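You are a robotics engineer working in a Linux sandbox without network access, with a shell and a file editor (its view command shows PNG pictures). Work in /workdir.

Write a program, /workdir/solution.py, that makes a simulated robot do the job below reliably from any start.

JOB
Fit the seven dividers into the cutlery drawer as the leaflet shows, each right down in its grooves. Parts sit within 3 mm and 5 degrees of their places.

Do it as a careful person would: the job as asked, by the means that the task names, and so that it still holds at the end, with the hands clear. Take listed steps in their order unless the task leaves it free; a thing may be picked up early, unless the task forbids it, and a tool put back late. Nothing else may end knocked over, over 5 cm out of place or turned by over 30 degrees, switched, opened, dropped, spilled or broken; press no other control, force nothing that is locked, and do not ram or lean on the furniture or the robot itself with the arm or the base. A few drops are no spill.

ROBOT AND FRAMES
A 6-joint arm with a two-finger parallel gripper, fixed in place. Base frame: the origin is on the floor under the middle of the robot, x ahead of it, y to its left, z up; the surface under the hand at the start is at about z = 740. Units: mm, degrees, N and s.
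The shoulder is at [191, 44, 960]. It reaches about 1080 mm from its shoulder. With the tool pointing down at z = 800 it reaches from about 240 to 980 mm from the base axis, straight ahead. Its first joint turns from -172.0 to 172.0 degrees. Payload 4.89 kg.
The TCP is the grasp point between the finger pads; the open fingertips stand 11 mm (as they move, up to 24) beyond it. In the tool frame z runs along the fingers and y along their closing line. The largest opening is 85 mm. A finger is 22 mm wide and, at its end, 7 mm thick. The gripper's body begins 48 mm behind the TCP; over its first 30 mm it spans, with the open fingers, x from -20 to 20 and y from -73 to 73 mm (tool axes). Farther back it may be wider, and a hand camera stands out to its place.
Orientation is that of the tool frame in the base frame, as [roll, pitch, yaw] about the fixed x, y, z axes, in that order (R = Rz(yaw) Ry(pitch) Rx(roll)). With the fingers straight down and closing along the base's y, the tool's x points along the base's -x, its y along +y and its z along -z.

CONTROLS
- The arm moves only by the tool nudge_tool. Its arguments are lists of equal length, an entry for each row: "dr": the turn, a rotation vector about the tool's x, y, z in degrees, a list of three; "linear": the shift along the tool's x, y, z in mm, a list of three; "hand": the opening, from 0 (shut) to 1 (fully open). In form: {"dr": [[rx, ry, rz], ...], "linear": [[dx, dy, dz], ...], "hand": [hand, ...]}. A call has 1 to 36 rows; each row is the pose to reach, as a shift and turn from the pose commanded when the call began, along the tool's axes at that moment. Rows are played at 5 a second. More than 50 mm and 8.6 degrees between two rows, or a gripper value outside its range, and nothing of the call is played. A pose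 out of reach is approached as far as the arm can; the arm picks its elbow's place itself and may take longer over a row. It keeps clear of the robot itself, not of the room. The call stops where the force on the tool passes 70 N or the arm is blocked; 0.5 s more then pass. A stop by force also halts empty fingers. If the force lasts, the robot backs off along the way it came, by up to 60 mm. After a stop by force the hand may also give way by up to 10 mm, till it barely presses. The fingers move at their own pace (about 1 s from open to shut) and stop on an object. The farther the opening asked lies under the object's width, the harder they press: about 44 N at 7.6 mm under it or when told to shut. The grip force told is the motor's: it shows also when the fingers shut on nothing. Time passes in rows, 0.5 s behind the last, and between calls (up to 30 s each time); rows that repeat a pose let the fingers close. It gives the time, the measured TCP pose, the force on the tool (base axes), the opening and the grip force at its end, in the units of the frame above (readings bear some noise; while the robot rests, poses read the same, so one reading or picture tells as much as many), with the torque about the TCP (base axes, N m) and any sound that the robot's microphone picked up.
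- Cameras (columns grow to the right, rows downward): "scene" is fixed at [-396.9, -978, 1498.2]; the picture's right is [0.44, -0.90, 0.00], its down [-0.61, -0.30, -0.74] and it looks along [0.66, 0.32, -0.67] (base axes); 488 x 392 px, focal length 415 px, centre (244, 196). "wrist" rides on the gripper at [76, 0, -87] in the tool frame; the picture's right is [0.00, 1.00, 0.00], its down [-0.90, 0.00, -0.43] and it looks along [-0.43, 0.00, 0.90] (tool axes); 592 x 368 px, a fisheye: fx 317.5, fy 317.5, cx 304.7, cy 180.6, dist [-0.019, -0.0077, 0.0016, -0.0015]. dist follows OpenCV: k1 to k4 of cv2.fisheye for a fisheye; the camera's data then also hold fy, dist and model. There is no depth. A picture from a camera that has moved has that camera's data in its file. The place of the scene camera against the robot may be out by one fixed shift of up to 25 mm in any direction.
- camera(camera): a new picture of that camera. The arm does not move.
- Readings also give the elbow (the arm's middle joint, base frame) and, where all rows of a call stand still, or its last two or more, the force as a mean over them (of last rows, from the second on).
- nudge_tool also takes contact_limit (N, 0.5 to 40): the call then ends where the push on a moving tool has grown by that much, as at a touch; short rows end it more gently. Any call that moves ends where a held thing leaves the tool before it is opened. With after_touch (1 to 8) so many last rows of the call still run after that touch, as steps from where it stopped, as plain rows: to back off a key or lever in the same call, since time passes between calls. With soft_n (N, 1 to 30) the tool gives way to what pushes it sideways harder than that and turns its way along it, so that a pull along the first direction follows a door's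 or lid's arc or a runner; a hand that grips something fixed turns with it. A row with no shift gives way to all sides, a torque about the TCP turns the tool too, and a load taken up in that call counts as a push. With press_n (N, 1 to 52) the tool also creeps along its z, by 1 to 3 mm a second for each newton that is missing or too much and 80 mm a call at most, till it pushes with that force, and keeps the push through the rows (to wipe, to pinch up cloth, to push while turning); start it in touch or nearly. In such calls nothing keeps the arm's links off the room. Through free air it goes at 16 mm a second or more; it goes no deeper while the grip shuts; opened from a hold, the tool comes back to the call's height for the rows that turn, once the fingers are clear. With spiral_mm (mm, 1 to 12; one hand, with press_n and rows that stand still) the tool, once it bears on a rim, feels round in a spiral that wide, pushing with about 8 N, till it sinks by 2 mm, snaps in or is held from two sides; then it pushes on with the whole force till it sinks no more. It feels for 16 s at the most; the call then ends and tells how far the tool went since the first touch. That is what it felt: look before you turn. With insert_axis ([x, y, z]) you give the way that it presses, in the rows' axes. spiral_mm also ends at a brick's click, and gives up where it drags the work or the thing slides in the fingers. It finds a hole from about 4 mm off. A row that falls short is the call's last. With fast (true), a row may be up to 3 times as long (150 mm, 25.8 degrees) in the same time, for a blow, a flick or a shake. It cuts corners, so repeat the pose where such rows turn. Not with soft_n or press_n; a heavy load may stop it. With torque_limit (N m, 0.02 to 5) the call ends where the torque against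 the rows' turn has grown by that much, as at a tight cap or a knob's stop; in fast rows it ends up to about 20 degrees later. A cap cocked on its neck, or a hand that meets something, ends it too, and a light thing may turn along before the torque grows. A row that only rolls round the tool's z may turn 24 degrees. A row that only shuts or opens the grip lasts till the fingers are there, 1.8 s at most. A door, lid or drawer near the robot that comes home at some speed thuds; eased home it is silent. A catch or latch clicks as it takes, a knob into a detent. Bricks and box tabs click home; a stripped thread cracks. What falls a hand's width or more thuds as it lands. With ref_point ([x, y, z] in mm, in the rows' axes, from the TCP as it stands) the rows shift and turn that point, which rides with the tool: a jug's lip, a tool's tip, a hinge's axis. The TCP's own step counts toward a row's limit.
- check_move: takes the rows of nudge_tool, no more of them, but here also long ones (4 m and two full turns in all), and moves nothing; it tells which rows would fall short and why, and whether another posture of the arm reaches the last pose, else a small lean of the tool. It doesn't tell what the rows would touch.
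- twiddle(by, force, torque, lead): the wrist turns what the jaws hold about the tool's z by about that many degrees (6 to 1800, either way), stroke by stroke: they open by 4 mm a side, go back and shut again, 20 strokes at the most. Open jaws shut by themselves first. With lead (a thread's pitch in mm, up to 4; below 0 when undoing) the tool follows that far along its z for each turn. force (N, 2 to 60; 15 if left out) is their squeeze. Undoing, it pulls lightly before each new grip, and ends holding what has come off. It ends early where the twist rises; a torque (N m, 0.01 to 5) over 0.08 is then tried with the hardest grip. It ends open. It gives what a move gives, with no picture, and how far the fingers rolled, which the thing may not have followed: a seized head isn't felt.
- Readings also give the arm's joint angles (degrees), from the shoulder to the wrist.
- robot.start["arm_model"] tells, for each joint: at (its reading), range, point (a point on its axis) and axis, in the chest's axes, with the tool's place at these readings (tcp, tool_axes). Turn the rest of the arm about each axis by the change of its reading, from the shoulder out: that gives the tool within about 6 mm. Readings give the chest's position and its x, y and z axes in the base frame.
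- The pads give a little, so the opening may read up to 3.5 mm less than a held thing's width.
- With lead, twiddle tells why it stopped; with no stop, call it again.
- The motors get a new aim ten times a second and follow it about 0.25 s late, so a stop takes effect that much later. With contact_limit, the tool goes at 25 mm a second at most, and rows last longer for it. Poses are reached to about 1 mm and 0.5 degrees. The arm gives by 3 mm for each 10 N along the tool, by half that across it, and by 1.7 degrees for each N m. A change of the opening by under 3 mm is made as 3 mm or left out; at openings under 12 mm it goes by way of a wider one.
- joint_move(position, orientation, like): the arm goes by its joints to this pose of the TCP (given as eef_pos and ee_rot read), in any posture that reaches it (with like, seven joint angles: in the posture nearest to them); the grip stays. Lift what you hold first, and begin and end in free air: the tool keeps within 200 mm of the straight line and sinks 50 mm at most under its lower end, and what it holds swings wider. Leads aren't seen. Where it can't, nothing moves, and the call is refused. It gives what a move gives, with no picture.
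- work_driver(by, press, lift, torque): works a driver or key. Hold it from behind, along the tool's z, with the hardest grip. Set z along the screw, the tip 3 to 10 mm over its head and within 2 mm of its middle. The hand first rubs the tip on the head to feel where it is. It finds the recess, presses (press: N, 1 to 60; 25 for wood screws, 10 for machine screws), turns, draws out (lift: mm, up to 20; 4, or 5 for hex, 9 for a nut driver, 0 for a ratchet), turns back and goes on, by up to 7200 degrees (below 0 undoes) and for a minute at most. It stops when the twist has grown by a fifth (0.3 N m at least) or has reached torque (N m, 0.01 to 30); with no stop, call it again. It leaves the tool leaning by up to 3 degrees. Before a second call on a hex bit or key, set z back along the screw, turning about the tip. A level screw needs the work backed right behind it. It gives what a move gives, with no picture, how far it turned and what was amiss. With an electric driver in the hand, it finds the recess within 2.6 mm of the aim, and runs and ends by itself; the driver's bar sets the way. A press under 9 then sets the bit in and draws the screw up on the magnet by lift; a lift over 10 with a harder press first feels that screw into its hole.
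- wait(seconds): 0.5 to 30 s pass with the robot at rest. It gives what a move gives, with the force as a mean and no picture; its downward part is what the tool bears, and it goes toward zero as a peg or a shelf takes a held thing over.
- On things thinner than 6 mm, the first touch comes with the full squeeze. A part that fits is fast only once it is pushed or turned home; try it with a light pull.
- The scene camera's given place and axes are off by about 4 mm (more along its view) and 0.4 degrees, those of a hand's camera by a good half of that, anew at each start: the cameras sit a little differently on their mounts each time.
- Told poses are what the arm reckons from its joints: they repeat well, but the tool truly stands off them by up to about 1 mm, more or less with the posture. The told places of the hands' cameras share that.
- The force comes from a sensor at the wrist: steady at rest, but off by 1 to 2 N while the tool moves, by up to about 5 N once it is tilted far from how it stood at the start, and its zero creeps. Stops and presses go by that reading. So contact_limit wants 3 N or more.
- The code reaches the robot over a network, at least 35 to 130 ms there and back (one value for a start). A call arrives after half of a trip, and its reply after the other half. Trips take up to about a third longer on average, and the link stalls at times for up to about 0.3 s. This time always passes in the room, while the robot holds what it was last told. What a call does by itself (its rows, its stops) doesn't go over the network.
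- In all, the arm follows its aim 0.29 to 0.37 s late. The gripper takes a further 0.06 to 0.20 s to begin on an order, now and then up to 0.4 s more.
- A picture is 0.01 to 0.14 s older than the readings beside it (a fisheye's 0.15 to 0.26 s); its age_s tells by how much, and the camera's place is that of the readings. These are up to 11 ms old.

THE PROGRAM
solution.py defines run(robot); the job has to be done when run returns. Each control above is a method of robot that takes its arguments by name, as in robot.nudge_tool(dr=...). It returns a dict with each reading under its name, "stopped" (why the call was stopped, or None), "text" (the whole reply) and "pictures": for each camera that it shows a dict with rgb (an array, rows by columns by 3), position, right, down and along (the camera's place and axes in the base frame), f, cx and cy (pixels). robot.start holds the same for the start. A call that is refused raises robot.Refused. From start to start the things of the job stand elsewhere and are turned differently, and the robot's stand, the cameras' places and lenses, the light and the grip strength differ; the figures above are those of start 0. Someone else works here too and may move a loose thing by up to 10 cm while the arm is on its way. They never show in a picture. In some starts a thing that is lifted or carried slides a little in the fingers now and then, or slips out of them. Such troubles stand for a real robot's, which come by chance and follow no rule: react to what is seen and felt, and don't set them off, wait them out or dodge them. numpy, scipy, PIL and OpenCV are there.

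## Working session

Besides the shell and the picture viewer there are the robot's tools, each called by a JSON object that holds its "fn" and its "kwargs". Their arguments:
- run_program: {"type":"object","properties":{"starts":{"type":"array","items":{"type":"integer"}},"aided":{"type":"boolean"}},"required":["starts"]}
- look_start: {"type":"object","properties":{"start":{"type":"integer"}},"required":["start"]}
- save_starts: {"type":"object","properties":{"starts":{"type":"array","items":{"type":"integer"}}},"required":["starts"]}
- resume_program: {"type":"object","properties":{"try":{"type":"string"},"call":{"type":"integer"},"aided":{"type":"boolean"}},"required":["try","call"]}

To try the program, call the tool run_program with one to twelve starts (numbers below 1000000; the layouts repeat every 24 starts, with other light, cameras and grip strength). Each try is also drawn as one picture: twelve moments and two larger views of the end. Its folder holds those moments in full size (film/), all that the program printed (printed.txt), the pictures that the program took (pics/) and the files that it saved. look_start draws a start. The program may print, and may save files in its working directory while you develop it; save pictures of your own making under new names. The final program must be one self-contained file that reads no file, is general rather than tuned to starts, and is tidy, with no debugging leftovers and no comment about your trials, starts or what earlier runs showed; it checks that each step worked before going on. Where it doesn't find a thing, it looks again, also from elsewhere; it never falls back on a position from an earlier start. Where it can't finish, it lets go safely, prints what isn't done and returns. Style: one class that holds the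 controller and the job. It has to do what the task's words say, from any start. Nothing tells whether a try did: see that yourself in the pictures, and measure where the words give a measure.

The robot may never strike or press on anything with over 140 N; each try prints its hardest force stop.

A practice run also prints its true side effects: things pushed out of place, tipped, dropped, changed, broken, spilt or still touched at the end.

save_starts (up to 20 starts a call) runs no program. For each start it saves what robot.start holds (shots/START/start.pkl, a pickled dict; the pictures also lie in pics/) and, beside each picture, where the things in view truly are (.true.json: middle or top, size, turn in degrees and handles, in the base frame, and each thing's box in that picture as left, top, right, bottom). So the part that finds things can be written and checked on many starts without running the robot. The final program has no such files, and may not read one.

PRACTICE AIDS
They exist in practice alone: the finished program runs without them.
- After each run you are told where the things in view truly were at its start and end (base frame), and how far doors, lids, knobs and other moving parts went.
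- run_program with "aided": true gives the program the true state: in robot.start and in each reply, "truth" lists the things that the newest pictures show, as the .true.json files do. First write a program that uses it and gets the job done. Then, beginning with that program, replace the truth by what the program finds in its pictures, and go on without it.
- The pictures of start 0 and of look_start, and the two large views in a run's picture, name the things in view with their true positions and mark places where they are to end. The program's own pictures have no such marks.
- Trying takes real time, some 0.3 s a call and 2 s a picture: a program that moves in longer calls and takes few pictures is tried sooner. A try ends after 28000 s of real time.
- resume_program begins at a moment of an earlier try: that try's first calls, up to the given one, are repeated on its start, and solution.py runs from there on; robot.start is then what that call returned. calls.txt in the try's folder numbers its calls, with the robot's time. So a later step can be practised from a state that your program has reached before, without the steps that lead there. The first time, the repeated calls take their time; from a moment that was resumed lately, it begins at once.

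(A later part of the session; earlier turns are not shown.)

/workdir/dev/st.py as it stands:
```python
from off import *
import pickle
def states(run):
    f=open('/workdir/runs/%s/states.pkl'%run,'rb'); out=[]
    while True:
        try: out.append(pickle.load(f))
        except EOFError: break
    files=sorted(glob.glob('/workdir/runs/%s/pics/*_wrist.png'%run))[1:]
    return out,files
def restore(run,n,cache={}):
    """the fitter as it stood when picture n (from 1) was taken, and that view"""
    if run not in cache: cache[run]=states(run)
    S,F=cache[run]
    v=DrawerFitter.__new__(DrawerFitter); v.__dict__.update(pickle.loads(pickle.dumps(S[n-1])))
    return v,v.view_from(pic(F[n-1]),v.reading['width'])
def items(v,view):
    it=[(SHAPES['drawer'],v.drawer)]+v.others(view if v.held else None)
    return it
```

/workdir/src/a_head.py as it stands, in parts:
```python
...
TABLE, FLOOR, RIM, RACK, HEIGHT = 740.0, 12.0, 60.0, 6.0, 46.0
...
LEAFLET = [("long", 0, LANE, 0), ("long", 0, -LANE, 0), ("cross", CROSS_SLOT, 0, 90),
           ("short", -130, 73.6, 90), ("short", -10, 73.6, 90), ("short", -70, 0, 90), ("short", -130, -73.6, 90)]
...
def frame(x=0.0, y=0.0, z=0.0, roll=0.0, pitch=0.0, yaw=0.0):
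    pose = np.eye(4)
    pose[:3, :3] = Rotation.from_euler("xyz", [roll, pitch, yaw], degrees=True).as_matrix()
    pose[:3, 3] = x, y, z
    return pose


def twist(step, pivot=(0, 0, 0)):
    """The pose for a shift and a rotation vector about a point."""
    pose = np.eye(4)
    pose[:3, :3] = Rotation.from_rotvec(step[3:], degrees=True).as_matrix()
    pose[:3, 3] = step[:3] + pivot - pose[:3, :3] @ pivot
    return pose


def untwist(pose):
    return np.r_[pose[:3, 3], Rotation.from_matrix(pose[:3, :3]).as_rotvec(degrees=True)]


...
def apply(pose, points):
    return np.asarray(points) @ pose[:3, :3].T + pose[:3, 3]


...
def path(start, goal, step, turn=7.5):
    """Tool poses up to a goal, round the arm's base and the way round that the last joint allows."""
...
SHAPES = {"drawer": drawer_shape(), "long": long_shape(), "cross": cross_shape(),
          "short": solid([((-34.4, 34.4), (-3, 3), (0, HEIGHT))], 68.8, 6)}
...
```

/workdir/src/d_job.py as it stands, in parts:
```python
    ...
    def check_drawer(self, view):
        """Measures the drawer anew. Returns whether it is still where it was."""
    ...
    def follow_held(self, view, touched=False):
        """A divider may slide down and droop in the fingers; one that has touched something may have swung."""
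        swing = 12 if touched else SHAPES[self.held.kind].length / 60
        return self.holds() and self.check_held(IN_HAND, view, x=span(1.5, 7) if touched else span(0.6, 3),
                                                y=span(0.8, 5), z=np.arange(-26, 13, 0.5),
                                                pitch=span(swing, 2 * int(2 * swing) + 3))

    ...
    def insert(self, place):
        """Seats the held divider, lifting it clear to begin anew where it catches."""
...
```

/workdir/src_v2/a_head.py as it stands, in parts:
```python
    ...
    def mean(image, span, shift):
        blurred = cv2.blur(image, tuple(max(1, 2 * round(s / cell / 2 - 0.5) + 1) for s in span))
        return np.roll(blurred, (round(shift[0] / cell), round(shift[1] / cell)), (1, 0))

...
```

{"fn": "run_program", "kwargs": {"starts": [120,125,126,127,128,129,130,131,132,133,134,135]}}

```text
start 120: the program ran to its end; ended at 554 s after 295 calls; force stops 0; side effects: none; picture: runs/021_start120/film.png
truly, at the start (base frame, mm): cutlery drawer middle [372.0, -602.0, 787.0], turned -131.0 degrees; long divider middle [167.0, -813.0, 769.0], turned -46.0 degrees; long divider middle [132.0, -846.0, 769.0], turned -46.0 degrees; cross divider middle [57.0, -966.0, 769.0], turned -168.0 degrees; short divider middle [551.0, -285.0, 769.0], turned -115.0 degrees; short divider middle [650.0, -331.0, 769.0], turned -115.0 degrees; short divider middle [528.0, -333.0, 769.0], turned -115.0 degrees; short divider middle [627.0, -380.0, 769.0], turned -115.0 degrees; divider rack middle [589.0, -332.0, 749.0], turned -115.0 degrees
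truly, at the end (base frame, mm): cutlery drawer middle [372.0, -602.0, 787.0], turned -131.0 degrees; long divider middle [382.0, -646.0, 775.0], turned -131.0 degrees; long divider middle [327.0, -597.0, 775.0], turned -131.0 degrees; cross divider middle [308.0, -673.0, 775.0], turned -131.0 degrees; short divider middle [495.0, -572.0, 775.0], turned -131.0 degrees; short divider middle [401.0, -569.0, 775.0], turned -131.0 degrees; short divider middle [417.0, -663.0, 775.0], turned -131.0 degrees; short divider middle [385.0, -475.0, 775.0], turned -131.0 degrees; leaflet middle [567.0, -831.0, 873.0], turned -125.0 degrees; divider rack middle [150.0, -829.0, 749.0], turned -136.0 degrees

start 125: the program ran to its end; ended at 599 s after 322 calls; force stops 0; side effects: none; picture: runs/021_start125/film.png
truly, at the start (base frame, mm): cutlery drawer middle [403.0, -572.0, 787.0], turned -130.0 degrees; long divider middle [222.0, -803.0, 769.0], turned -47.0 degrees; long divider middle [187.0, -835.0, 769.0], turned -47.0 degrees; cross divider middle [102.0, -889.0, 769.0], turned -137.0 degrees; short divider middle [702.0, -334.0, 769.0], turned -146.0 degrees; short divider middle [763.0, -426.0, 769.0], turned -146.0 degrees; short divider middle [657.0, -364.0, 769.0], turned -146.0 degrees; short divider middle [718.0, -456.0, 769.0], turned -146.0 degrees
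truly, at the end (base frame, mm): cutlery drawer middle [403.0, -572.0, 787.0], turned -130.0 degrees; long divider middle [414.0, -617.0, 775.0], turned -130.0 degrees; long divider middle [358.0, -569.0, 775.0], turned -130.0 degrees; cross divider middle [341.0, -646.0, 775.0], turned -130.0 degrees; short divider middle [448.0, -632.0, 775.0], turned -130.0 degrees; short divider middle [413.0, -446.0, 775.0], turned -130.0 degrees; short divider middle [525.0, -540.0, 775.0], turned -130.0 degrees; short divider middle [431.0, -540.0, 775.0], turned -130.0 degrees; leaflet middle [599.0, -830.0, 873.0], turned -132.0 degrees; divider rack middle [204.0, -819.0, 749.0], turned -137.0 degrees

start 126: the program ran to its end; ended at 547 s after 307 calls; force stops 0; side effects: none; picture: runs/021_start126/film.png
truly, at the start (base frame, mm): cutlery drawer middle [245.0, -590.0, 787.0], turned -129.0 degrees; long divider middle [153.0, -889.0, 769.0], turned -44.0 degrees; long divider middle [120.0, -923.0, 769.0], turned -44.0 degrees; cross divider middle [12.0, -917.0, 769.0], turned -135.0 degrees; short divider middle [491.0, -318.0, 769.0], turned -123.0 degrees; short divider middle [583.0, -378.0, 769.0], turned -123.0 degrees; short divider middle [462.0, -363.0, 769.0], turned -123.0 degrees; short divider middle [554.0, -423.0, 769.0], turned -123.0 degrees
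truly, at the end (base frame, mm): cutlery drawer middle [245.0, -590.0, 787.0], turned -129.0 degrees; long divider middle [256.0, -633.0, 775.0], turned -130.0 degrees; long divider middle [199.0, -587.0, 775.0], turned -130.0 degrees; cross divider middle [183.0, -664.0, 775.0], turned -129.0 degrees; short divider middle [368.0, -556.0, 775.0], turned -129.0 degrees; short divider middle [272.0, -556.0, 775.0], turned -130.0 degrees; short divider middle [291.0, -649.0, 775.0], turned -130.0 degrees; short divider middle [254.0, -463.0, 775.0], turned -130.0 degrees; leaflet middle [507.0, -724.0, 873.0], turned -135.0 degrees; divider rack middle [136.0, -906.0, 749.0], turned -134.0 degrees; divider rack middle [12.0, -917.0, 749.0], turned -135.0 degrees

start 127: the program ran to its end; ended at 537 s after 300 calls; force stops 0; side effects: none; picture: runs/021_start127/film.png
truly, at the start (base frame, mm): cutlery drawer middle [282.0, -456.0, 787.0], turned -135.0 degrees; long divider middle [126.0, -727.0, 769.0], turned -46.0 degrees; long divider middle [91.0, -761.0, 769.0], turned -46.0 degrees; cross divider middle [-19.0, -838.0, 769.0], turned -165.0 degrees; short divider middle [564.0, -264.0, 769.0], turned -142.0 degrees; short divider middle [633.0, -350.0, 769.0], turned -142.0 degrees; short divider middle [522.0, -297.0, 769.0], turned -142.0 degrees; short divider middle [590.0, -384.0, 769.0], turned -142.0 degrees; divider rack middle [108.0, -744.0, 749.0], turned -136.0 degrees; divider rack middle [-19.0, -838.0, 749.0], turned -165.0 degrees
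truly, at the end (base frame, mm): cutlery drawer middle [282.0, -456.0, 787.0], turned -135.0 degrees; long divider middle [290.0, -500.0, 775.0], turned -135.0 degrees; long divider middle [238.0, -448.0, 775.0], turned -135.0 degrees; cross divider middle [214.0, -524.0, 775.0], turned -135.0 degrees; short divider middle [322.0, -520.0, 775.0], turned -135.0 degrees; short divider middle [304.0, -331.0, 775.0], turned -135.0 degrees; short divider middle [407.0, -434.0, 775.0], turned -135.0 degrees; short divider middle [313.0, -425.0, 775.0], turned -135.0 degrees; divider rack middle [108.0, -744.0, 749.0], turned -136.0 degrees; leaflet middle [605.0, -676.0, 873.0], turned -125.0 degrees; divider rack middle [577.0, -324.0, 749.0], turned -142.0 degrees

start 128: the program ran to its end; ended at 639 s after 336 calls; force stops 0; side effects: none; picture: runs/021_start128/film.png
truly, at the start (base frame, mm): cutlery drawer middle [443.0, -649.0, 787.0], turned -140.0 degrees; long divider middle [231.0, -848.0, 769.0], turned -45.0 degrees; long divider middle [197.0, -882.0, 769.0], turned -45.0 degrees; cross divider middle [187.0, -990.0, 769.0], turned -126.0 degrees; short divider middle [661.0, -293.0, 769.0], turned -130.0 degrees; short divider middle [745.0, -363.0, 769.0], turned -130.0 degrees; short divider middle [626.0, -334.0, 769.0], turned -130.0 degrees; short divider middle [710.0, -405.0, 769.0], turned -130.0 degrees
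truly, at the end (base frame, mm): cutlery drawer middle [443.0, -649.0, 787.0], turned -140.0 degrees; long divider middle [447.0, -694.0, 775.0], turned -140.0 degrees; long divider middle [400.0, -637.0, 775.0], turned -140.0 degrees; cross divider middle [369.0, -709.0, 775.0], turned -140.0 degrees; short divider middle [478.0, -716.0, 775.0], turned -140.0 degrees; short divider middle [476.0, -526.0, 775.0], turned -140.0 degrees; short divider middle [570.0, -638.0, 775.0], turned -140.0 degrees; short divider middle [477.0, -621.0, 775.0], turned -140.0 degrees; leaflet middle [715.0, -779.0, 873.0], turned -133.0 degrees; divider rack middle [214.0, -865.0, 749.0], turned -135.0 degrees

start 129: the program ran to its end; ended at 691 s after 353 calls; force stops 0; side effects: none; picture: runs/021_start129/film.png
truly, at the start (base frame, mm): cutlery drawer middle [283.0, -670.0, 787.0], turned -125.0 degrees; long divider middle [65.0, -870.0, 769.0], turned -51.0 degrees; long divider middle [28.0, -901.0, 769.0], turned -51.0 degrees; cross divider middle [-105.0, -917.0, 769.0], turned -141.0 degrees; short divider middle [500.0, -389.0, 769.0], turned -139.0 degrees; short divider middle [571.0, -472.0, 769.0], turned -139.0 degrees; short divider middle [459.0, -424.0, 769.0], turned -139.0 degrees; short divider middle [530.0, -507.0, 769.0], turned -139.0 degrees; divider rack middle [47.0, -885.0, 749.0], turned -141.0 degrees; divider rack middle [-105.0, -917.0, 749.0], turned -141.0 degrees
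truly, at the end (base frame, mm): cutlery drawer middle [283.0, -670.0, 787.0], turned -125.0 degrees; long divider middle [298.0, -712.0, 775.0], turned -125.0 degrees; long divider middle [238.0, -669.0, 775.0], turned -125.0 degrees; cross divider middle [27.0, -782.0, 753.0], turned 30.0 degrees; short divider middle [500.0, -389.0, 769.0], turned -139.0 degrees; short divider middle [571.0, -472.0, 769.0], turned -139.0 degrees; short divider middle [459.0, -424.0, 769.0], turned -139.0 degrees; short divider middle [530.0, -507.0, 769.0], turned -139.0 degrees; leaflet middle [502.0, -871.0, 873.0], turned -139.0 degrees; divider rack middle [45.0, -887.0, 749.0], turned -140.0 degrees
Not done: cross

start 130: the program ran to its end; ended at 527 s after 303 calls; force stops 0; side effects: none; picture: runs/021_start130/film.png
truly, at the start (base frame, mm): cutlery drawer middle [345.0, -627.0, 787.0], turned 41.0 degrees; long divider middle [147.0, -833.0, 769.0], turned -46.0 degrees; long divider middle [112.0, -866.0, 769.0], turned -46.0 degrees; cross divider middle [-52.0, -859.0, 769.0], turned -104.0 degrees; short divider middle [603.0, -321.0, 769.0], turned -165.0 degrees; short divider middle [632.0, -427.0, 769.0], turned -165.0 degrees; short divider middle [551.0, -335.0, 769.0], turned -165.0 degrees; short divider middle [579.0, -441.0, 769.0], turned -165.0 degrees; divider rack middle [591.0, -381.0, 749.0], turned -165.0 degrees
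truly, at the end (base frame, mm): cutlery drawer middle [345.0, -627.0, 787.0], turned 41.0 degrees; long divider middle [340.0, -582.0, 775.0], turned 41.0 degrees; long divider middle [388.0, -638.0, 775.0], turned 41.0 degrees; cross divider middle [418.0, -564.0, 775.0], turned -139.0 degrees; short divider middle [309.0, -561.0, 775.0], turned -139.0 degrees; short divider middle [313.0, -750.0, 775.0], turned -139.0 degrees; short divider middle [218.0, -638.0, 775.0], turned -140.0 degrees; short divider middle [311.0, -655.0, 775.0], turned -139.0 degrees; leaflet middle [549.0, -862.0, 873.0], turned -140.0 degrees; divider rack middle [129.0, -850.0, 749.0], turned -136.0 degrees; divider rack middle [590.0, -381.0, 749.0], turned -165.0 degrees

start 131: the program ran to its end; ended at 950 s after 494 calls; force stops 0; side effects: none; picture: runs/021_start131/film.png
truly, at the start (base frame, mm): cutlery drawer middle [298.0, -647.0, 787.0], turned -133.0 degrees; long divider middle [108.0, -852.0, 769.0], turned -44.0 degrees; long divider middle [74.0, -886.0, 769.0], turned -44.0 degrees; cross divider middle [-11.0, -915.0, 769.0], turned -132.0 degrees; short divider middle [536.0, -304.0, 769.0], turned -151.0 degrees; short divider middle [589.0, -400.0, 769.0], turned -151.0 degrees; short divider middle [489.0, -330.0, 769.0], turned -151.0 degrees; short divider middle [542.0, -426.0, 769.0], turned -151.0 degrees; divider rack middle [539.0, -365.0, 749.0], turned -151.0 degrees
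truly, at the end (base frame, mm): cutlery drawer middle [298.0, -647.0, 787.0], turned -133.0 degrees; long divider middle [307.0, -692.0, 775.0], turned -133.0 degrees; long divider middle [253.0, -641.0, 775.0], turned -133.0 degrees; cross divider middle [232.0, -717.0, 775.0], turned -133.0 degrees; short divider middle [340.0, -710.0, 775.0], turned -133.0 degrees; short divider middle [541.0, -505.0, 743.0], turned -99.0 degrees; short divider middle [423.0, -622.0, 775.0], turned -133.0 degrees; short divider middle [328.0, -616.0, 775.0], turned -133.0 degrees; divider rack middle [91.0, -869.0, 749.0], turned -134.0 degrees; leaflet middle [612.0, -904.0, 873.0], turned -136.0 degrees; divider rack middle [-11.0, -915.0, 749.0], turned -132.0 degrees
Not done: short

start 132: the program ran to its end; ended at 593 s after 323 calls; force stops 0; side effects: none; picture: runs/021_start132/film.png
truly, at the start (base frame, mm): cutlery drawer middle [385.0, -528.0, 787.0], turned -135.0 degrees; long divider middle [169.0, -754.0, 769.0], turned -49.0 degrees; long divider middle [133.0, -785.0, 769.0], turned -49.0 degrees; cross divider middle [-22.0, -793.0, 769.0], turned -140.0 degrees; short divider middle [570.0, -234.0, 769.0], turned -111.0 degrees; short divider middle [672.0, -273.0, 769.0], turned -111.0 degrees; short divider middle [550.0, -284.0, 769.0], turned -111.0 degrees; short divider middle [653.0, -324.0, 769.0], turned -111.0 degrees; divider rack middle [-22.0, -793.0, 749.0], turned -140.0 degrees; divider rack middle [151.0, -770.0, 749.0], turned -139.0 degrees
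truly, at the end (base frame, mm): cutlery drawer middle [385.0, -528.0, 787.0], turned -135.0 degrees; long divider middle [392.0, -573.0, 775.0], turned -135.0 degrees; long divider middle [341.0, -520.0, 775.0], turned -136.0 degrees; cross divider middle [316.0, -595.0, 775.0], turned -135.0 degrees; short divider middle [511.0, -507.0, 775.0], turned -136.0 degrees; short divider middle [416.0, -497.0, 775.0], turned -135.0 degrees; short divider middle [425.0, -592.0, 775.0], turned -136.0 degrees; short divider middle [408.0, -403.0, 775.0], turned -136.0 degrees; leaflet middle [692.0, -744.0, 873.0], turned -136.0 degrees; divider rack middle [151.0, -770.0, 749.0], turned -139.0 degrees

start 133: the program ran to its end; ended at 666 s after 346 calls; force stops 0; side effects: none; picture: runs/021_start133/film.png
truly, at the start (base frame, mm): cutlery drawer middle [347.0, -593.0, 787.0], turned -147.0 degrees; long divider middle [101.0, -786.0, 769.0], turned -46.0 degrees; long divider middle [66.0, -820.0, 769.0], turned -46.0 degrees; cross divider middle [8.0, -932.0, 769.0], turned -164.0 degrees; short divider middle [512.0, -216.0, 769.0], turned -152.0 degrees; short divider middle [563.0, -313.0, 769.0], turned -152.0 degrees; short divider middle [465.0, -241.0, 769.0], turned -152.0 degrees; short divider middle [515.0, -338.0, 769.0], turned -152.0 degrees
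truly, at the end (base frame, mm): cutlery drawer middle [346.0, -592.0, 787.0], turned -147.0 degrees; long divider middle [343.0, -637.0, 775.0], turned -147.0 degrees; long divider middle [303.0, -576.0, 775.0], turned -147.0 degrees; cross divider middle [265.0, -644.0, 775.0], turned -147.0 degrees; short divider middle [372.0, -662.0, 775.0], turned -147.0 degrees; short divider middle [393.0, -474.0, 775.0], turned -147.0 degrees; short divider middle [473.0, -597.0, 775.0], turned -147.0 degrees; short divider middle [382.0, -568.0, 775.0], turned -147.0 degrees; leaflet middle [623.0, -811.0, 873.0], turned -129.0 degrees; divider rack middle [84.0, -803.0, 749.0], turned -136.0 degrees

start 134: the program ran to its end; ended at 560 s after 310 calls; force stops 0; side effects: none; picture: runs/021_start134/film.png
truly, at the start (base frame, mm): cutlery drawer middle [238.0, -582.0, 787.0], turned -141.0 degrees; long divider middle [90.0, -834.0, 769.0], turned -48.0 degrees; long divider middle [55.0, -866.0, 769.0], turned -48.0 degrees; cross divider middle [-108.0, -864.0, 769.0], turned -168.0 degrees; short divider middle [535.0, -324.0, 769.0], turned -158.0 degrees; short divider middle [576.0, -426.0, 769.0], turned -158.0 degrees; short divider middle [485.0, -345.0, 769.0], turned -158.0 degrees; short divider middle [526.0, -447.0, 769.0], turned -158.0 degrees
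truly, at the end (base frame, mm): cutlery drawer middle [238.0, -582.0, 787.0], turned -141.0 degrees; long divider middle [240.0, -627.0, 775.0], turned -141.0 degrees; long divider middle [195.0, -570.0, 775.0], turned -141.0 degrees; cross divider middle [163.0, -642.0, 775.0], turned -141.0 degrees; short divider middle [271.0, -650.0, 775.0], turned -141.0 degrees; short divider middle [274.0, -460.0, 775.0], turned -141.0 degrees; short divider middle [365.0, -575.0, 775.0], turned -141.0 degrees; short divider middle [272.0, -554.0, 775.0], turned -141.0 degrees; divider rack middle [74.0, -849.0, 749.0], turned -138.0 degrees; leaflet middle [555.0, -807.0, 873.0], turned -148.0 degrees

start 135: the program ran to its end; ended at 529 s after 292 calls; force stops 0; side effects: none; picture: runs/021_start135/film.png
truly, at the start (base frame, mm): cutlery drawer middle [330.0, -654.0, 787.0], turned -135.0 degrees; long divider middle [161.0, -872.0, 769.0], turned -47.0 degrees; long divider middle [126.0, -905.0, 769.0], turned -47.0 degrees; cross divider middle [63.0, -1005.0, 769.0], turned -159.0 degrees; short divider middle [532.0, -358.0, 769.0], turned -127.0 degrees; short divider middle [619.0, -425.0, 769.0], turned -127.0 degrees; short divider middle [499.0, -401.0, 769.0], turned -127.0 degrees; short divider middle [586.0, -468.0, 769.0], turned -127.0 degrees
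truly, at the end (base frame, mm): cutlery drawer middle [330.0, -654.0, 787.0], turned -135.0 degrees; long divider middle [337.0, -698.0, 775.0], turned -135.0 degrees; long divider middle [285.0, -647.0, 775.0], turned -135.0 degrees; cross divider middle [262.0, -722.0, 775.0], turned -135.0 degrees; short divider middle [455.0, -632.0, 775.0], turned -135.0 degrees; short divider middle [351.0, -529.0, 775.0], turned -135.0 degrees; short divider middle [370.0, -717.0, 775.0], turned -135.0 degrees; short divider middle [360.0, -623.0, 775.0], turned -135.0 degrees; divider rack middle [144.0, -889.0, 749.0], turned -137.0 degrees; leaflet middle [637.0, -837.0, 873.0], turned -137.0 degrees
```

```bash
cd /workdir; python3 dev/sum.py 021 | sed 's/ w4[0-9]//g; s/the held thing left the tool; the com/LEFT/g' | cut -c1-700
```

```text
120: cal0.86 |L |L |C |S |S |S |S
125: cal0.88 |L |L held@24(0.82 0.44 x0.0 z-8.4 p-0.6) |C |S held@39(0.91 0.62 x0.1 z-2.0 p-0.1) |S held@45(0.92 0.77 x0.0 z-7.6 p-0.4) |S held@51(0.92 0.92 x-0.0 z-20.5 p-0.7) <TAKE FAILED True True> <PUT BACK> <STOP stopped in row 14: the force on the tool changed by as > held@54(0.84 0.92 x0.0 z-17.4 p0.1) <TAKE FAILED True True> <PUT BACK> <STOP stopped in row 14: the force on the tool changed by as > held@59(0.83 0.31 x0.6 z-0.0 p-1.1) |S
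126: cal0.90 |L held@16(0.88 0.87 x0.1 z-6.3 p-0.6) |L |C held@30(0.9 0.56 x0.0 z-0.0 p-3.6) |S |S <STOP stopped in row 6: LEFT> <TAKE FAILED True False> held@47(0.95 0.92 x-0.1 z-2.5 p-0.1) |S |S
127: cal0.91 |L held@17(0.73 0.71 x0.0 z-5.4 p-0.6) |L+ |C |S held@38(0.84 0.92 x-0.0 z-4.7 p0.8) |S |S |S
128: cal0.44 cal0.87 |L+++ w38 sh(-1.9 -0.3) |L |C held@44(0.84 0.89 x0.7 z-1.0 p-3.2) held@45(0.88 0.89 x-0.1 z1.7 p3.6) |S |S |S |S
129: cal0.87 |L |L held@24(0.89 0.71 x-0.1 z-1.7 p3.0) |C <STOP stopped in row 10: the held thing left the tool; the co> <AGAIN> cal0.91 chk@45 [0.23 0. ] [-0.1 -0.1 -1.6 -0.1 0.1 -0.9] <TAKE FAILED True False> <AGAIN> cal0.91 chk@62 [0.19 0. ] [-0.3 -0.1 -1.6 -0.3 -0.2 -1.3] <AGAIN> cal0.90 chk@77 [0.18 0.27] [ 0.2 -0.4 -1.1 0.2 -0.1 -1.7] <TAKE FAILED True False> <AGAIN> cal0.91 chk@94 [0.24 0.88] [-0.8 0.7 -3.2 -0.8 0.5 -1.8] <AGAIN> cal0.90 chk@110 [0.16 0. ] [ 0. 0.3 -1.5 0. 0.4 -1.6] <AGAIN> cal0.91 chk@125 [0.18 0. ] [-0.2 -0.1 -0.8 -0.2 -0.1 -0.3]
130: cal0.82 |L |L |C held@29(0.67 0.78 x-2.3 z-0.0 p-0.0) |S held@39(0.42 0.77 x0.0 z0.1 p-0.0) |S |S |S held@57(0.73 0.38 x-0.4 z-0.0 p-0.0) held@59(0.81 0.38 x-0.0 z-0.0 p-0.0) held@60(0.65 0.31 x-0.0 z0.0 p-0.0)
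131: cal0.77 |L |L held@24(0.64 0.71 x-0.5 z-5.3 p-0.1) |C |S <STOP stopped in row 6: LEFT> <TAKE FAILED True False> |S held@45(0.6 0.38 x0.1 z0.0 p-0.0) held@46(0.83 0.92 x0.6 z-6.4 p0.1)+ |S |S <STOP stopped in row 6: LEFT> <AGAIN> cal0.91 chk@75 [0.44 0.59] [ 0.1 -0.2 1.1 0.1 -0.3 1.3] <AGAIN> cal0.89 chk@90 [0.47 0.59] [-0.3 -0. 1.1 -0.3 -0. 1.6] <AGAIN> cal0.90 chk@105 [0.38 0.76] [-0.2 0.1 2. -0.2 0.1 2.3] <AGAIN> cal0.88 chk@120 [0.4 0.71] [-0.1 -0.1 0.9 -0.1 -0.2 1.3] <AGAIN> cal0.89 chk@135 [0.48 0.89] [-0.1 -0. 1.6 -0.1 -0. 1.7] <AGAIN> cal0.92 chk@150 [0.38 0.53] [ 0.2 -0.2 1.2 0.2 -0.2 1.1]
132: cal0.91 |L held@17(0.72 0.68 x0.0 z-1.9 p0.1) |L |C held@32(0.72 0.89 x0.0 z-0.0 p-2.2) |S |S |S |S s14.1 <INSERT FAILED> <STOP stopped in row 6: LEFT> <INSERT FAILED> <AGAIN> cal0.93
133: cal0.88 |L++++ w38+ w32 w26+ w23++ w20++ <INSERT FAILED> held@19(0.84 0.72 x-0.1 z-0.1 p-8.1)++++ w38+ |L++ |C |S |S |S |S held@59(0.86 0.69 x-1.6 z-0.1 p-0.0)
134: cal0.91 |L <STOP stopped in row 5: LEFT> <TAKE FAILED True False> chk@22 [0.86 0.65] [ 0.1 -0.2 -0.9 0.1 0.6 2. ] |L held@26(0.63 0.87 x0.1 z-4.4 p-1.1) w38 chk@29 [0.93 0.63] [-0.1 -0.2 -0.5 -0.1 0.1 2.4] |C |S held@38(0.72 0.85 x-1.6 z0.0 p-0.0) |S held@45(0.76 0.62 x-1.4 z-0.1 p-0.0) held@47(0.84 0.85 x0.7 z1.4 p0.0) |S held@52(0.74 0.92 x-1.4 z-0.1 p-0.1) held@55(0.8 0.92 x0.1 z-2.5 p-0.4) |S held@59(0.58 0.92 x-1.8 z-0.1 p-0.1) held@62(0.76 0.69 x0.1 z-3.5 p-1.1)
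135: cal0.89 |L |L |C |S |S |S |S
```

```bash
cd /workdir && grep -v "  off\|  pic" runs/021_start128/log.txt | head -4 | cut -c1-170; grep -v "  off" runs/021_start133/log.txt | sed -n '/===== long 0 36/,/===== long 0 -36/p' | cut -c1-110 | head -64; cd dev; cat > t12.py <<'E'
from st import *
run=sys.argv[1]
ims=[restore(run,k)[1].lens['rgb'][:,:,::-1] for k in map(int,sys.argv[2:])]
ims=[cv2.resize(i,None,fx=.7,fy=.7,interpolation=cv2.INTER_AREA) for i in ims]
cv2.imwrite('/tmp/a.png',np.vstack([np.hstack(ims[i:i+3]) for i in range(0,len(ims),3)]))
E
python3 t12.py 021_start128 8 9 10 11 12 13
```

```text
  measure drawer [0.42 0.48]
  candidate drawer 0.64 [ 418. -660.] -140
calibrated [ 0.33 -0.63 -1.44  0.3   0.02  0.05] [ 417.3 -656.8  740. ] [0.5  0.44 0.56 0.59 0.47 0.55]
  measure drawer [0.6  0.76]
===== long 0 36.67 53.4
  pic 14
  measure long [0.76 0.58]
  pick long [ 0.6  1.1  0.   0.   0.  -0.1] grip 10.0 [794. -87. 789. 180.   0. 134.]
  pic 15
  held 0.73 0.81 [ 0.48  1.51 -0.06 -0.    0.06  0.11] 9.9
  pic 16
  held 0.76 0.91 [ 0.07 -0.05 -0.09  0.    0.04 -0.06] 9.9
  pic 17
  held 0.73 0.67 [-0.03 -0.18  1.05  0.   -0.08 -0.26] 9.9
  measure drawer [0.94]
  drawer moved [-0.4   0.28 -0.02  0.   -0.   -0.05]
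  pic 18
  held 0.76 0.7 [-0.05 -0.04 -0.86  0.    0.11 -0.05] 9.9
  measure drawer [0.92]
  drawer moved [-0.06 -0.02  0.02 -0.   -0.    0.11]
     51 0 F [0.  0.  0.1] T [0.08 0.01 0.01] at [ 0.2 -0.4 51.2]
     49 0 F [ 0.  -0.2  0.6] T [ 0.04 -0.04  0.01] at [ 0.3 -0.6 49.1]
     47 0 F [ 1.3 -0.1  3.5] T [ 0.13 -0.18 -0.  ] at [ 0.8 -0.4 47.9]
     47 1.0 F [2.9 0.6 1. ] T [ 0.1  -0.25  0.04] at [ 1.7  0.3 46.5]
     45 0 F [-0.7  0.5  3. ] T [ 0.1  -0.35 -0.02] at [ 1.6 -0.5 45.4]
     45 1.0 F [-0.8 -0.   1.2] T [ 0.03 -0.38 -0.02] at [ 1.6 -0.1 45.2]
     43 0 F [-1.4 -0.7  4.9] T [-0.   -0.43 -0.03] at [ 1.6 -0.  44.9]
     43 1.0 F [-0.7 -0.7  5.2] T [ 0.01 -0.43 -0.01] at [ 1.7 -0.1 44.6]
     43 1.8 F [ 2.2 -0.5  3.4] T [ 0.09 -0.45 -0.02] at [ 1.6 -0.3 43.9]
     43 2.6 F [-0.6  0.8  0.9] T [-0.   -0.26  0.06] at [ 1.5 -0.7 42.9]
     41 0 F [-1.5 -0.1  4.4] T [-0.03 -0.35  0.04] at [ 1.5 -0.6 42.5]
     41 1.0 F [ 2.2 -0.1  3.1] T [-0.01 -0.34  0.02] at [ 1.5 -0.5 42.5]
     41 1.8 F [-0.   1.   1.2] T [ 0.   -0.27  0.05] at [ 1.4 -1.1 41.6]
     41 2.6 F [0.1 0.2 0.3] T [ 0.02 -0.13 -0.03] at [ 2.  -0.5 40.9]
     38 0 F [0.9 0.1 1.9] T [-0.01 -0.45 -0.03] at [ 1.7 -0.7 38.3]
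     38 1.0 F [0.1 0.2 1.3] T [ 0.1  -0.2   0.07] at [ 1.5 -0.6 38. ]
     38 1.8 F [0.2 0.5 0.8] T [ 0.03 -0.1  -0.  ] at [ 1.5 -0.  37.9]
     32 0 F [-0.8  0.1  2.8] T [ 0.01 -0.48 -0.03] at [ 2.   0.2 32.8]
     32 1.0 F [-0.1  0.5  1.1] T [ 0.11 -0.33  0.05] at [ 1.9 -0.5 32.3]
     26 0 F [ 1.8 -0.3  6. ] T [ 0.08 -0.47  0.03] at [ 2.8 -0.1 28.2]
     26 1.0 F [2.1 2.1 3. ] T [ 0.08 -0.45 -0.  ] at [ 3.3 -0.1 26.4]
     26 1.8 F [-1.3  1.7  0.8] T [ 0.07 -0.22 -0.15] at [ 2.8  1.  26.2]
     23 0 F [1.  0.3 5.4] T [ 0.02 -0.24 -0.08] at [ 2.9  0.9 24.7]
     23 1.0 F [1.  0.3 5.3] T [ 0.02 -0.29 -0.08] at [ 2.9  1.4 24.8]
     23 1.8 F [-0.8  2.4  5.3] T [ 0.09 -0.05 -0.03] at [ 2.7  1.8 24.9]
     23 2.6 F [2.1 2.2 5.4] T [ 0.08 -0.   -0.13] at [ 3.2  2.2 24.8]
     20 0 F [-1.1 -2.  12.5] T [ 0.02 -0.04 -0.13] at [ 3.   2.3 25. ]
     20 1.0 F [-0.7  0.5 12. ] T [ 0.08  0.05 -0.12] at [ 3.1  2.2 25. ]
     20 1.8 F [ 1.8 -2.1 12.4] T [ 0.01  0.04 -0.13] at [ 3.   2.3 25. ]
     20 2.6 F [-0.8  1.1 11.8] T [ 0.06 -0.04 -0.04] at [ 3.   2.5 24.9]
INSERT FAILED
  pic 19
  held 0.84 0.72 [-0.12 -0.06 -0.12  0.01 -8.06 -0.15] 9.9
  measure drawer [0.92]
  drawer moved [ 0.09  0.05  0.03 -0.    0.   -0.06]
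  pic 20
  held 0.81 0.76 [-0.08 -0.07  0.83  0.    1.04  0.01] 9.9
  measure drawer [0.95]
  drawer moved [-0.14  0.05  0.    0.   -0.    0.09]
     51 0 F [-0.2 -0.2 -0.2] T [0.08 0.05 0.01] at [ 0.1 -0.  50.8]
     49 0 F [ 0.3 -0.3 -0.1] T [ 0.1   0.09 -0.  ] at [ 0.2 -0.2 49.1]
     47 0 F [1.1 0.1 2.4] T [ 0.14  0.2  -0.01] at [ 0.3  0.1 47.8]
     47 1.0 F [ 3.2 -1.   1.6] T [0.08 0.19 0.09] at [ 1.2 -0.5 47.3]
     47 1.8 F [0.2 0.2 0.9] T [ 0.06 -0.15 -0.01] at [ 1.8 -0.2 46.5]
     45 0 F [ 1.8 -0.8  4.5] T [ 0.01 -0.17 -0.  ] at [ 1.9 -0.3 47. ]
     45 1.0 F [-1.  -0.4  3.8] T [ 0.07 -0.34 -0.  ] at [ 1.9 -0.1 46. ]
     45 1.8 F [-0.3  0.9  1.1] T [ 0.09 -0.26 -0.02] at [ 1.8 -0.3 45.6]
     43 0 F [-1.4 -0.5  4.6] T [ 0.06 -0.31 -0.01] at [ 1.9 -0.4 44.9]
```

View /tmp/a.png

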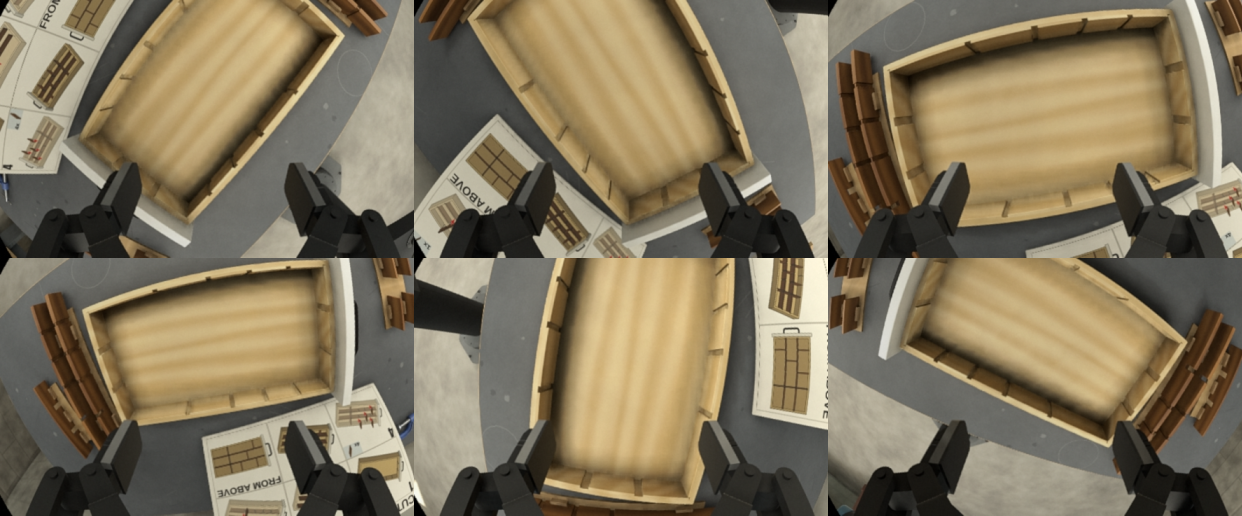

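```bash
cd /workdir && grep -v "  off" runs/021_start133/log.txt | sed -n '/===== long 0 36/,/===== cross/p' | cut -c1-90 | tail -n +65 | grep -v "pic\|measure" | head -56; echo; grep -v "  off" runs/021_start128/log.txt | sed -n '/===== long 0 36/,/===== long 0 -36/p' | cut -c1-90 | grep "^     \|seated\|check"; grep -h "seated" runs/02[01]_*/log.txt >/dev/null; python3 - <<'E'
import glob,re,numpy as np
R={}
for f in sorted(glob.glob('/workdir/runs/02[01]_*/log.txt')):
    k=None
    for l in open(f):
        w=l.split()
        if l.startswith('====='): k=w[1]
        if l.startswith('     14 0'): at=[float(x) for x in re.findall(r'\[([^\]]*)\]',l)[2].split()]; R.setdefault(k,[]).append(at[:2])
for k,r in R.items(): r=np.array(r); print(k,len(r),r.mean(0).round(2),r.std(0).round(2),np.percentile(r,[2,98],axis=0).T.round(1).tolist())
E
```

```text
     43 1.0 F [ 1.2 -1.   5.1] T [ 0.1  -0.38 -0.02] at [ 2.  -0.4 44.6]
     43 1.8 F [-0.5  2.2  3.6] T [ 0.17 -0.36 -0.02] at [ 2.1 -0.7 43.2]
     43 2.6 F [-1.1  1.8  0.5] T [ 0.11 -0.09 -0.26] at [ 1.1 -0.1 43.2]
     41 0 F [-0.7  0.5  2.5] T [ 0.01 -0.37 -0.2 ] at [ 1.6 -0.1 41.5]
     41 1.0 F [-0.   1.3  0. ] T [ 0.09 -0.1  -0.11] at [ 0.5  0.9 40.9]
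     38 0 F [-2.1  0.8  2.2] T [ 0.13 -0.25 -0.11] at [ 0.6  0.9 38.8]
     38 1.0 F [-1.2 -0.2  1.4] T [ 0.14 -0.3  -0.07] at [ 0.   1.3 38.5]
     38 1.8 F [-0.8  0.9  0.4] T [ 0.17 -0.01 -0.06] at [-0.4  1.  37.9]
     32 0 F [-0.5 -0.6  0.5] T [ 0.2  -0.02 -0.07] at [-0.4  1.3 31.6]
     26 0 F [-0.2 -0.3  0.3] T [ 0.14 -0.06 -0.02] at [-0.5  1.6 26. ]
     23 0 F [-0.4 -0.4  0.3] T [ 0.12 -0.05 -0.03] at [-0.4  1.3 22.9]
     20 0 F [-0.2 -0.6  0.2] T [ 0.16  0.01 -0.04] at [-0.5  1.2 20.3]
     14 0 F [-0.2  0.3  0.2] T [ 0.13  0.03 -0.07] at [-0.4  1.  13.7]
  seated 0.1 [-1.   1.6  8.5] [ 1.2 -0.9  0. ]
  check [0.91 0.75] [-0.2 -0.6 -0.2 -0.2 -0.3  1.2]
===== long 0 -36.67 253.3
  held 0.68 0.81 [0.11 1.55 0.15 0.   0.   0.11] 9.9
  held 0.79 0.75 [ 0.14 -0.09 -0.09  0.   -0.01 -0.06] 9.9
  held 0.71 0.64 [-0.04 -0.1   1.03  0.   -0.05 -0.19] 9.9
  drawer moved [ 0.02 -0.3   0.04  0.    0.01  0.08]
  held 0.74 0.67 [-0.03 -0.09  0.04  0.   -0.03 -0.11] 9.9
  drawer moved [ 0.25  0.24 -0.03  0.   -0.    0.01]
     51 0 F [-0.3 -0.3  0.3] T [ 0.14 -0.03  0.01] at [ 0.1 -0.3 51.2]
     49 0 F [-0.1 -0.3  1.5] T [ 0.12 -0.21  0.  ] at [ 0.3 -0.4 49.4]
     49 1.0 F [-0.6  0.3  0.8] T [ 0.15 -0.13  0.13] at [ 0.3 -0.4 49.2]
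     47 0 F [0.5 0.6 3.8] T [ 0.21 -0.22  0.15] at [ 0.7  0.1 48.2]
     47 1.0 F [2.8 2.6 3.4] T [ 0.21 -0.15  0.13] at [ 0.6  0.3 48. ]
     47 1.8 F [-1.1  3.1  1.2] T [ 0.23 -0.23 -0.  ] at [ 0.7  1.4 47.2]
     47 2.6 F [-1.1 -0.   0.1] T [ 0.11  0.04 -0.01] at [-0.3  1.2 46.4]
     45 0 F [-0.9 -0.1  0.2] T [ 0.06 -0.05 -0.  ] at [-0.3  1.  45.2]
     43 0 F [-0.5 -0.1 -0.1] T [ 0.09 -0.07  0.01] at [-0.1  1.2 42.8]
     41 0 F [-0.2 -0.2  0.1] T [ 0.13 -0.04 -0.  ] at [-0.   1.  41.1]
     38 0 F [-0.1 -0.2  0.2] T [ 0.1  -0.04  0.01] at [-0.4  1.2 37.9]
     32 0 F [-0.2 -0.3  0.1] T [ 0.1  -0.04 -0.  ] at [-0.1  1.2 31.5]
     26 0 F [-0.2 -0.2  0.2] T [ 0.11 -0.06 -0.  ] at [-0.3  1.4 25.7]
     23 0 F [-0.1 -0.5  0.6] T [0.13 0.02 0.02] at [ 0.1  1.6 23. ]
     20 0 F [-0.1 -0.6  0.2] T [0.14 0.01 0.01] at [-0.2  1.7 19.9]
     14 0 F [-0.2 -0.5  0.3] T [ 0.12 -0.   -0.  ] at [-0.1  1.1 13.8]
  seated 1.2 [-0.4  2.   8.1] [ 1. -1.  0.]
  check [0.88 0.83] [ 0.7 -0.2  0.6  0.7  0.1  0.3]
===== cross 70.0 0 332.2

     51 0 F [-0.1 -0.   0.5] T [-0.02 -0.01  0.02] at [-0.3 -0.  51.2]
     49 0 F [-0.3  0.   0.4] T [-0.08 -0.05  0.03] at [-0.3 -0.  49.5]
     47 0 F [-0.2 -0.2  0.4] T [-0.02 -0.01  0.02] at [-0.2  0.  47.3]
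     45 0 F [-1.3 -0.5  3.4] T [-0.04 -0.08  0.01] at [-0.3  0.  46.7]
     45 1.0 F [-0.2 -0.2  4.3] T [-0.02 -0.07  0.02] at [-0.4 -0.6 46.7]
     45 1.8 F [-0.2 -0.4  4.4] T [-0.03 -0.02 -0.02] at [-0.5  0.  46.7]
     45 2.6 F [-0.8 -0.3  0.4] T [ 0.01 -0.07  0.04] at [-0.7 -0.4 45.5]
     43 0 F [-0.2 -0.3  3.1] T [-0.    0.12  0.02] at [-0.6 -0.3 44. ]
     43 1.0 F [ 2.1 -1.4  1.7] T [-0.07  0.07 -0.12] at [ 0.3 -0.1 43.5]
     43 1.8 F [-0.2 -0.6 -0. ] T [-0.03 -0.01 -0.06] at [ 0.2 -0.4 43.4]
     41 0 F [ 1.  -0.4  1.5] T [-0.03  0.22 -0.07] at [ 0.2 -0.6 41.6]
     41 1.0 F [ 0.5 -0.6  1. ] T [-0.04  0.05 -0.1 ] at [ 0.8 -0.4 41.8]
     38 0 F [1.6 0.1 2.3] T [ 0.02  0.29 -0.1 ] at [ 0.7 -0.6 38.7]
     38 1.0 F [ 2.2 -1.1 -0.2] T [-0.04 -0.08 -0.09] at [ 1.5 -0.6 37.9]
     32 0 F [0.3 0.4 0.7] T [ 0.01  0.   -0.09] at [ 1.3 -0.6 32.5]
     26 0 F [0.  0.6 0.6] T [-0.01  0.02 -0.11] at [ 1.5 -0.8 26.4]
     23 0 F [0.2 0.3 0.5] T [ 0.04  0.05 -0.09] at [ 1.5 -0.8 23.2]
     20 0 F [0.  0.3 0.6] T [ 0.01  0.03 -0.1 ] at [ 1.6 -0.6 20.7]
     14 0 F [-0.1  0.2  0.3] T [ 0.01  0.02 -0.1 ] at [ 1.5 -0.6 14. ]
  seated -0.1 [-0.1  2.3  9.5] [-1.9 -0.3  0. ]
  check [0.86 0.79] [ 0.3 -0.1  0.2  0.3  0.   0.2]
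long 48 [-0.01  0.24] [0.73 0.74] [[-1.0, 1.5], [-1.1, 1.3]]
cross 23 [-0.06 -0.14] [0.44 0.5 ] [[-0.9, 0.7], [-1.4, 0.7]]
short 92 [-0.09  0.04] [0.53 0.77] [[-1.0, 1.3], [-1.2, 1.6]]
```

```bash
cd /workdir && grep "calibrated\|=====\|     14 0\|  pick" runs/021_start133/log.txt | cut -c1-130; python3 - <<'E'
import glob,re,numpy as np
# per run: lateral in-hand offset at the grip, and the final lateral offset in the tool's y
import sys; sys.path.insert(0,'/workdir/dev')
from st import *
for d in sorted(glob.glob('/workdir/runs/02[01]_*')):
    run=d.split('/')[-1]; S,F=states(run); L=open(d+'/log.txt').read().split('\n'); pic=0; out=[]
    for l in L:
        w=l.split()
        if l.startswith('  pic '): pic=int(w[1])
        if l.startswith('====='): k=w[1]
        if l.startswith('     14 0') and pic<len(S):
            at=np.array([float(x) for x in re.findall(r'\[([^\]]*)\]',l)[2].split()]); s=S[pic-1]
            tool=frame(*s['reading']['eef_pos'],*s['reading']['ee_rot']); at[2]=0
            e=tool[:3,:3].T@s['drawer'][:3,:3]@at
            out.append((apply(s['held'].pose,[0,0,46])[1],e[1],e[0]))
    o=np.array(out); print(run[-3:],'held y %.1f±%.1f  final y %.1f±%.1f  x %.1f±%.1f'%(o[:,0].mean(),o[:,0].std(),o[:,1].mean(),o[:,1].std(),o[:,2].mean(),o[:,2].std()),untwist(S[20]['mount_error']))
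E
```

```text
calibrated [ 0.17  0.94 -6.23  0.05 -0.09  0.28] [ 323.9 -606.6  740. ] [0.89 0.88 0.93 0.92 0.92 0.91]
===== long 0 36.67 53.4
  pick long [ 0.6  1.1  0.   0.   0.  -0.1] grip 10.0 [794. -87. 789. 180.   0. 134.]
     14 0 F [-0.2  0.3  0.2] T [ 0.13  0.03 -0.07] at [-0.4  1.  13.7]
===== long 0 -36.67 253.3
  pick long [ 1.2  0.7 -0.   0.   0.   0.1] grip 10.0 [826. -89. 789. 180.   0. 134.]
     14 0 F [-0.2 -0.5  0.3] T [ 0.12 -0.   -0.  ] at [-0.1  1.1 13.8]
===== cross 70.0 0 332.2
  pick cross [-0.6 -1.2 -0.  -0.   0.   0.2] grip 70.0 [867. -95. 789. 180.  -0. 106.]
     14 0 F [-0.5  0.1  0.2] T [ 0.02 -0.06 -0.  ] at [-1.2 -0.4 14.6]
===== short -130 73.6 398.7
  pick short [ 0.7 -0.2  0.   0.  -0.  -0.3] grip 0.0 [470. -31. 789. 180.   0. 117.]
     14 0 F [-0.4 -0.1 -0. ] T [ 0.16 -0.07  0.02] at [-1.2 -0.3 13.7]
===== short -10 73.6 466.8
  pick short [ 0.8 -0.2  0.  -0.  -0.   0.6] grip 0.0 [501. -26. 789. 180.   0. 117.]
     14 0 F [ 0.3 -0.1  0. ] T [0.04 0.01 0.  ] at [-1.5 -0.1 13.8]
===== short -70 0 533.9
  pick short [ 0.3 -0.9 -0.   0.  -0.  -0.6] grip 0.0 [567. -37. 789. 180.   0. 117.]
     14 0 F [ 0.1 -0.4  0.1] T [0.12 0.   0.01] at [-0.1 -0.2 13.8]
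===== short -130 -73.6 598.7
  pick short [ 1.5 -1.1  0.  -0.  -0.   0. ] grip 0.0 [592. -32. 789. 180.   0. 117.]
     14 0 F [-0.4 -0.4 -0.1] T [ 0.14 -0.06 -0.  ] at [-0.9  0.1 14.1]
113 held y 1.0±0.1  final y 0.8±0.4  x -0.3±0.5 [ 1.36  0.39 -1.12  0.11  0.29 -0.09]
114 held y -0.9±0.1  final y -0.2±0.3  x -0.2±0.3 [-0.01  0.1   0.47  0.12  0.06 -0.24]
115 held y 0.5±0.2  final y 0.2±0.3  x 0.0±0.2 [ 0.07  0.9   0.65 -0.16  0.11 -0.15]
116 held y -0.1±0.2  final y 0.4±0.2  x 0.5±0.3 [ 2.09 -1.48 -0.67  0.12  0.05  0.48]
117 held y -1.0±0.1  final y -0.5±0.5  x 0.2±0.3 [ 0.04  3.12  4.5  -0.05 -0.04  0.11]
118 held y 0.7±0.1  final y 0.5±0.5  x -0.3±0.6 [ 0.69  0.57 -1.46  0.06 -0.   -0.18]
119 held y 0.5±0.2  final y -0.4±0.3  x -0.5±0.7 [ 1.25 -0.58 -4.77 -0.07  0.02 -0.19]
120 held y 0.4±0.2  final y 0.3±0.3  x -0.9±1.7 [ 1.08  1.23  4.11 -0.21  0.2   0.03]
121 held y 1.0±0.1  final y 0.3±0.3  x -0.3±0.2 [-0.47  0.17  0.19  0.19 -0.06 -0.13]
122 held y 1.4±0.0  final y 0.5±0.4  x -0.1±0.3 [-0.86  2.75 -1.3  -0.24  0.25 -0.05]
123 held y 0.3±0.0  final y 0.5±0.2  x 0.2±0.6 [ 1.18  0.6  -0.63 -0.23  0.14  0.13]
124 held y 1.3±0.1  final y 0.7±0.5  x -0.4±0.2 [ 2.48  2.31 -1.52 -0.24 -0.15 -0.17]
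120 held y 0.4±0.1  final y 0.4±0.4  x 0.6±0.6 [ 1.17  1.31  4.08 -0.19  0.17  0.05]
125 held y -0.3±0.1  final y -0.1±0.4  x 0.5±0.5 [-0.41  0.7   3.84 -0.3   0.    0.  ]
126 held y 0.6±0.1  final y 0.3±0.3  x 0.2±0.3 [ 2.18  1.65  1.61 -0.01 -0.27 -0.12]
127 held y -0.5±0.1  final y -0.2±0.4  x 0.7±0.4 [-0.17  1.1  -1.18 -0.01 -0.06 -0.14]
128 held y 0.8±0.1  final y -0.0±0.3  x -0.4±0.7 [ 0. -0. -0.  0.  0.  0.]
129 held y 0.6±0.2  final y 0.5±0.4  x -0.8±0.1 [ 0.34  0.51 -1.86 -0.17  0.04 -0.5 ]
130 held y 0.4±0.1  final y 0.1±0.8  x 0.2±0.8 [ 0.38 -0.06 -1.43 -0.26  0.09 -0.37]
131 held y -0.2±0.1  final y -0.3±0.5  x 0.2±0.3 [ 0.01 -0.22  0.76 -0.05  0.15 -0.22]
132 held y 1.1±0.1  final y 0.6±0.5  x 0.1±0.4 [-2.66  1.62 -1.03 -0.43  0.05 -0.07]
133 held y 1.4±0.2  final y 1.0±0.4  x 0.2±0.2 [ 0.17  0.94 -6.23  0.05 -0.09  0.28]
134 held y 1.2±0.4  final y 0.3±0.5  x -0.8±0.5 [-1.35 -0.91 -1.27 -0.19  0.03 -0.11]
135 held y 0.0±0.1  final y -0.2±0.3  x -0.4±0.3 [-1.07  0.24  0.46  0.23  0.21 -0.38]
```

```bash
cd /workdir/dev && cat > t23.py <<'E'
import re
from st import *
P=[(k,frame(x,y,FLOOR,yaw=t)) for k,x,y,t in LEAFLET]
R={}
for d in sorted(glob.glob('/workdir/runs/02[01]_*')):
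    run=d.split('/')[-1]
    if run=='020_start120': continue
    S,F=states(run); L=open(d+'/log.txt').read().split('\n'); pic=0
    for l in L:
        w=l.split()
        if l.startswith('  pic '): pic=int(w[1])
        if l.startswith('     14 0') and pic<len(S):
            at=np.array([float(x) for x in re.findall(r'\[([^\]]*)\]',l)[2].split()]); at[2]=0
            for D in (None,140,200,300):
                v,view=restore(run,pic); sh=SHAPES[v.held.kind]; place=P[len(v.seated)][1]
                v.follow_held(view); v.check_drawer(view)
                bottom_old=apply(v.drawer@place,[0,0,0])+v.drawer[:3,:3]@at; h_old=v.held.pose[:3,3].copy()
                e=apply(v.held.pose,[0,0,46])[1]
                if D:
                    c=twist(np.array([0,0,0,-np.degrees(e/(D+3)),0,0]),np.array([0,0,D]))
                    v.mount_error=inv(v.told_mount)@c@v.told_mount@v.mount_error
                    v.held.pose=frame(y=-e)@v.held.pose
                    v.follow_held(view); v.check_drawer(view)
                bottom=bottom_old+view.tool[:3,:3]@(v.held.pose[:3,3]-h_old)
                err=view.tool[:3,:3].T@(bottom-apply(v.drawer@place,[0,0,0]))
                R.setdefault(D,[]).append((e,apply(v.held.pose,[0,0,46])[1],err[1],sh.length>300))
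for D,r in R.items():
    r=np.array(r); print(D,'held y rms %.2f'%np.sqrt((r[:,1]**2).mean()),'final y rms %.2f (long %.2f) max %.1f slope %.2f'%(np.sqrt((r[:,2]**2).mean()),np.sqrt((r[r[:,3]>0,2]**2).mean()),abs(r[:,2]).max(),np.polyfit(r[:,0],r[:,2],1)[0]))
E
time python3 t23.py
```

```text
None held y rms 0.81 final y rms 0.61 (long 0.78) max 1.6 slope 0.43
140 held y rms 0.09 final y rms 0.77 (long 0.54) max 2.7 slope -0.57
200 held y rms 0.09 final y rms 0.59 (long 0.55) max 1.5 slope -0.28
300 held y rms 0.08 final y rms 0.53 (long 0.60) max 1.4 slope -0.06
real	4m44.693s
user	4m52.170s
sys	0m5.399s
```

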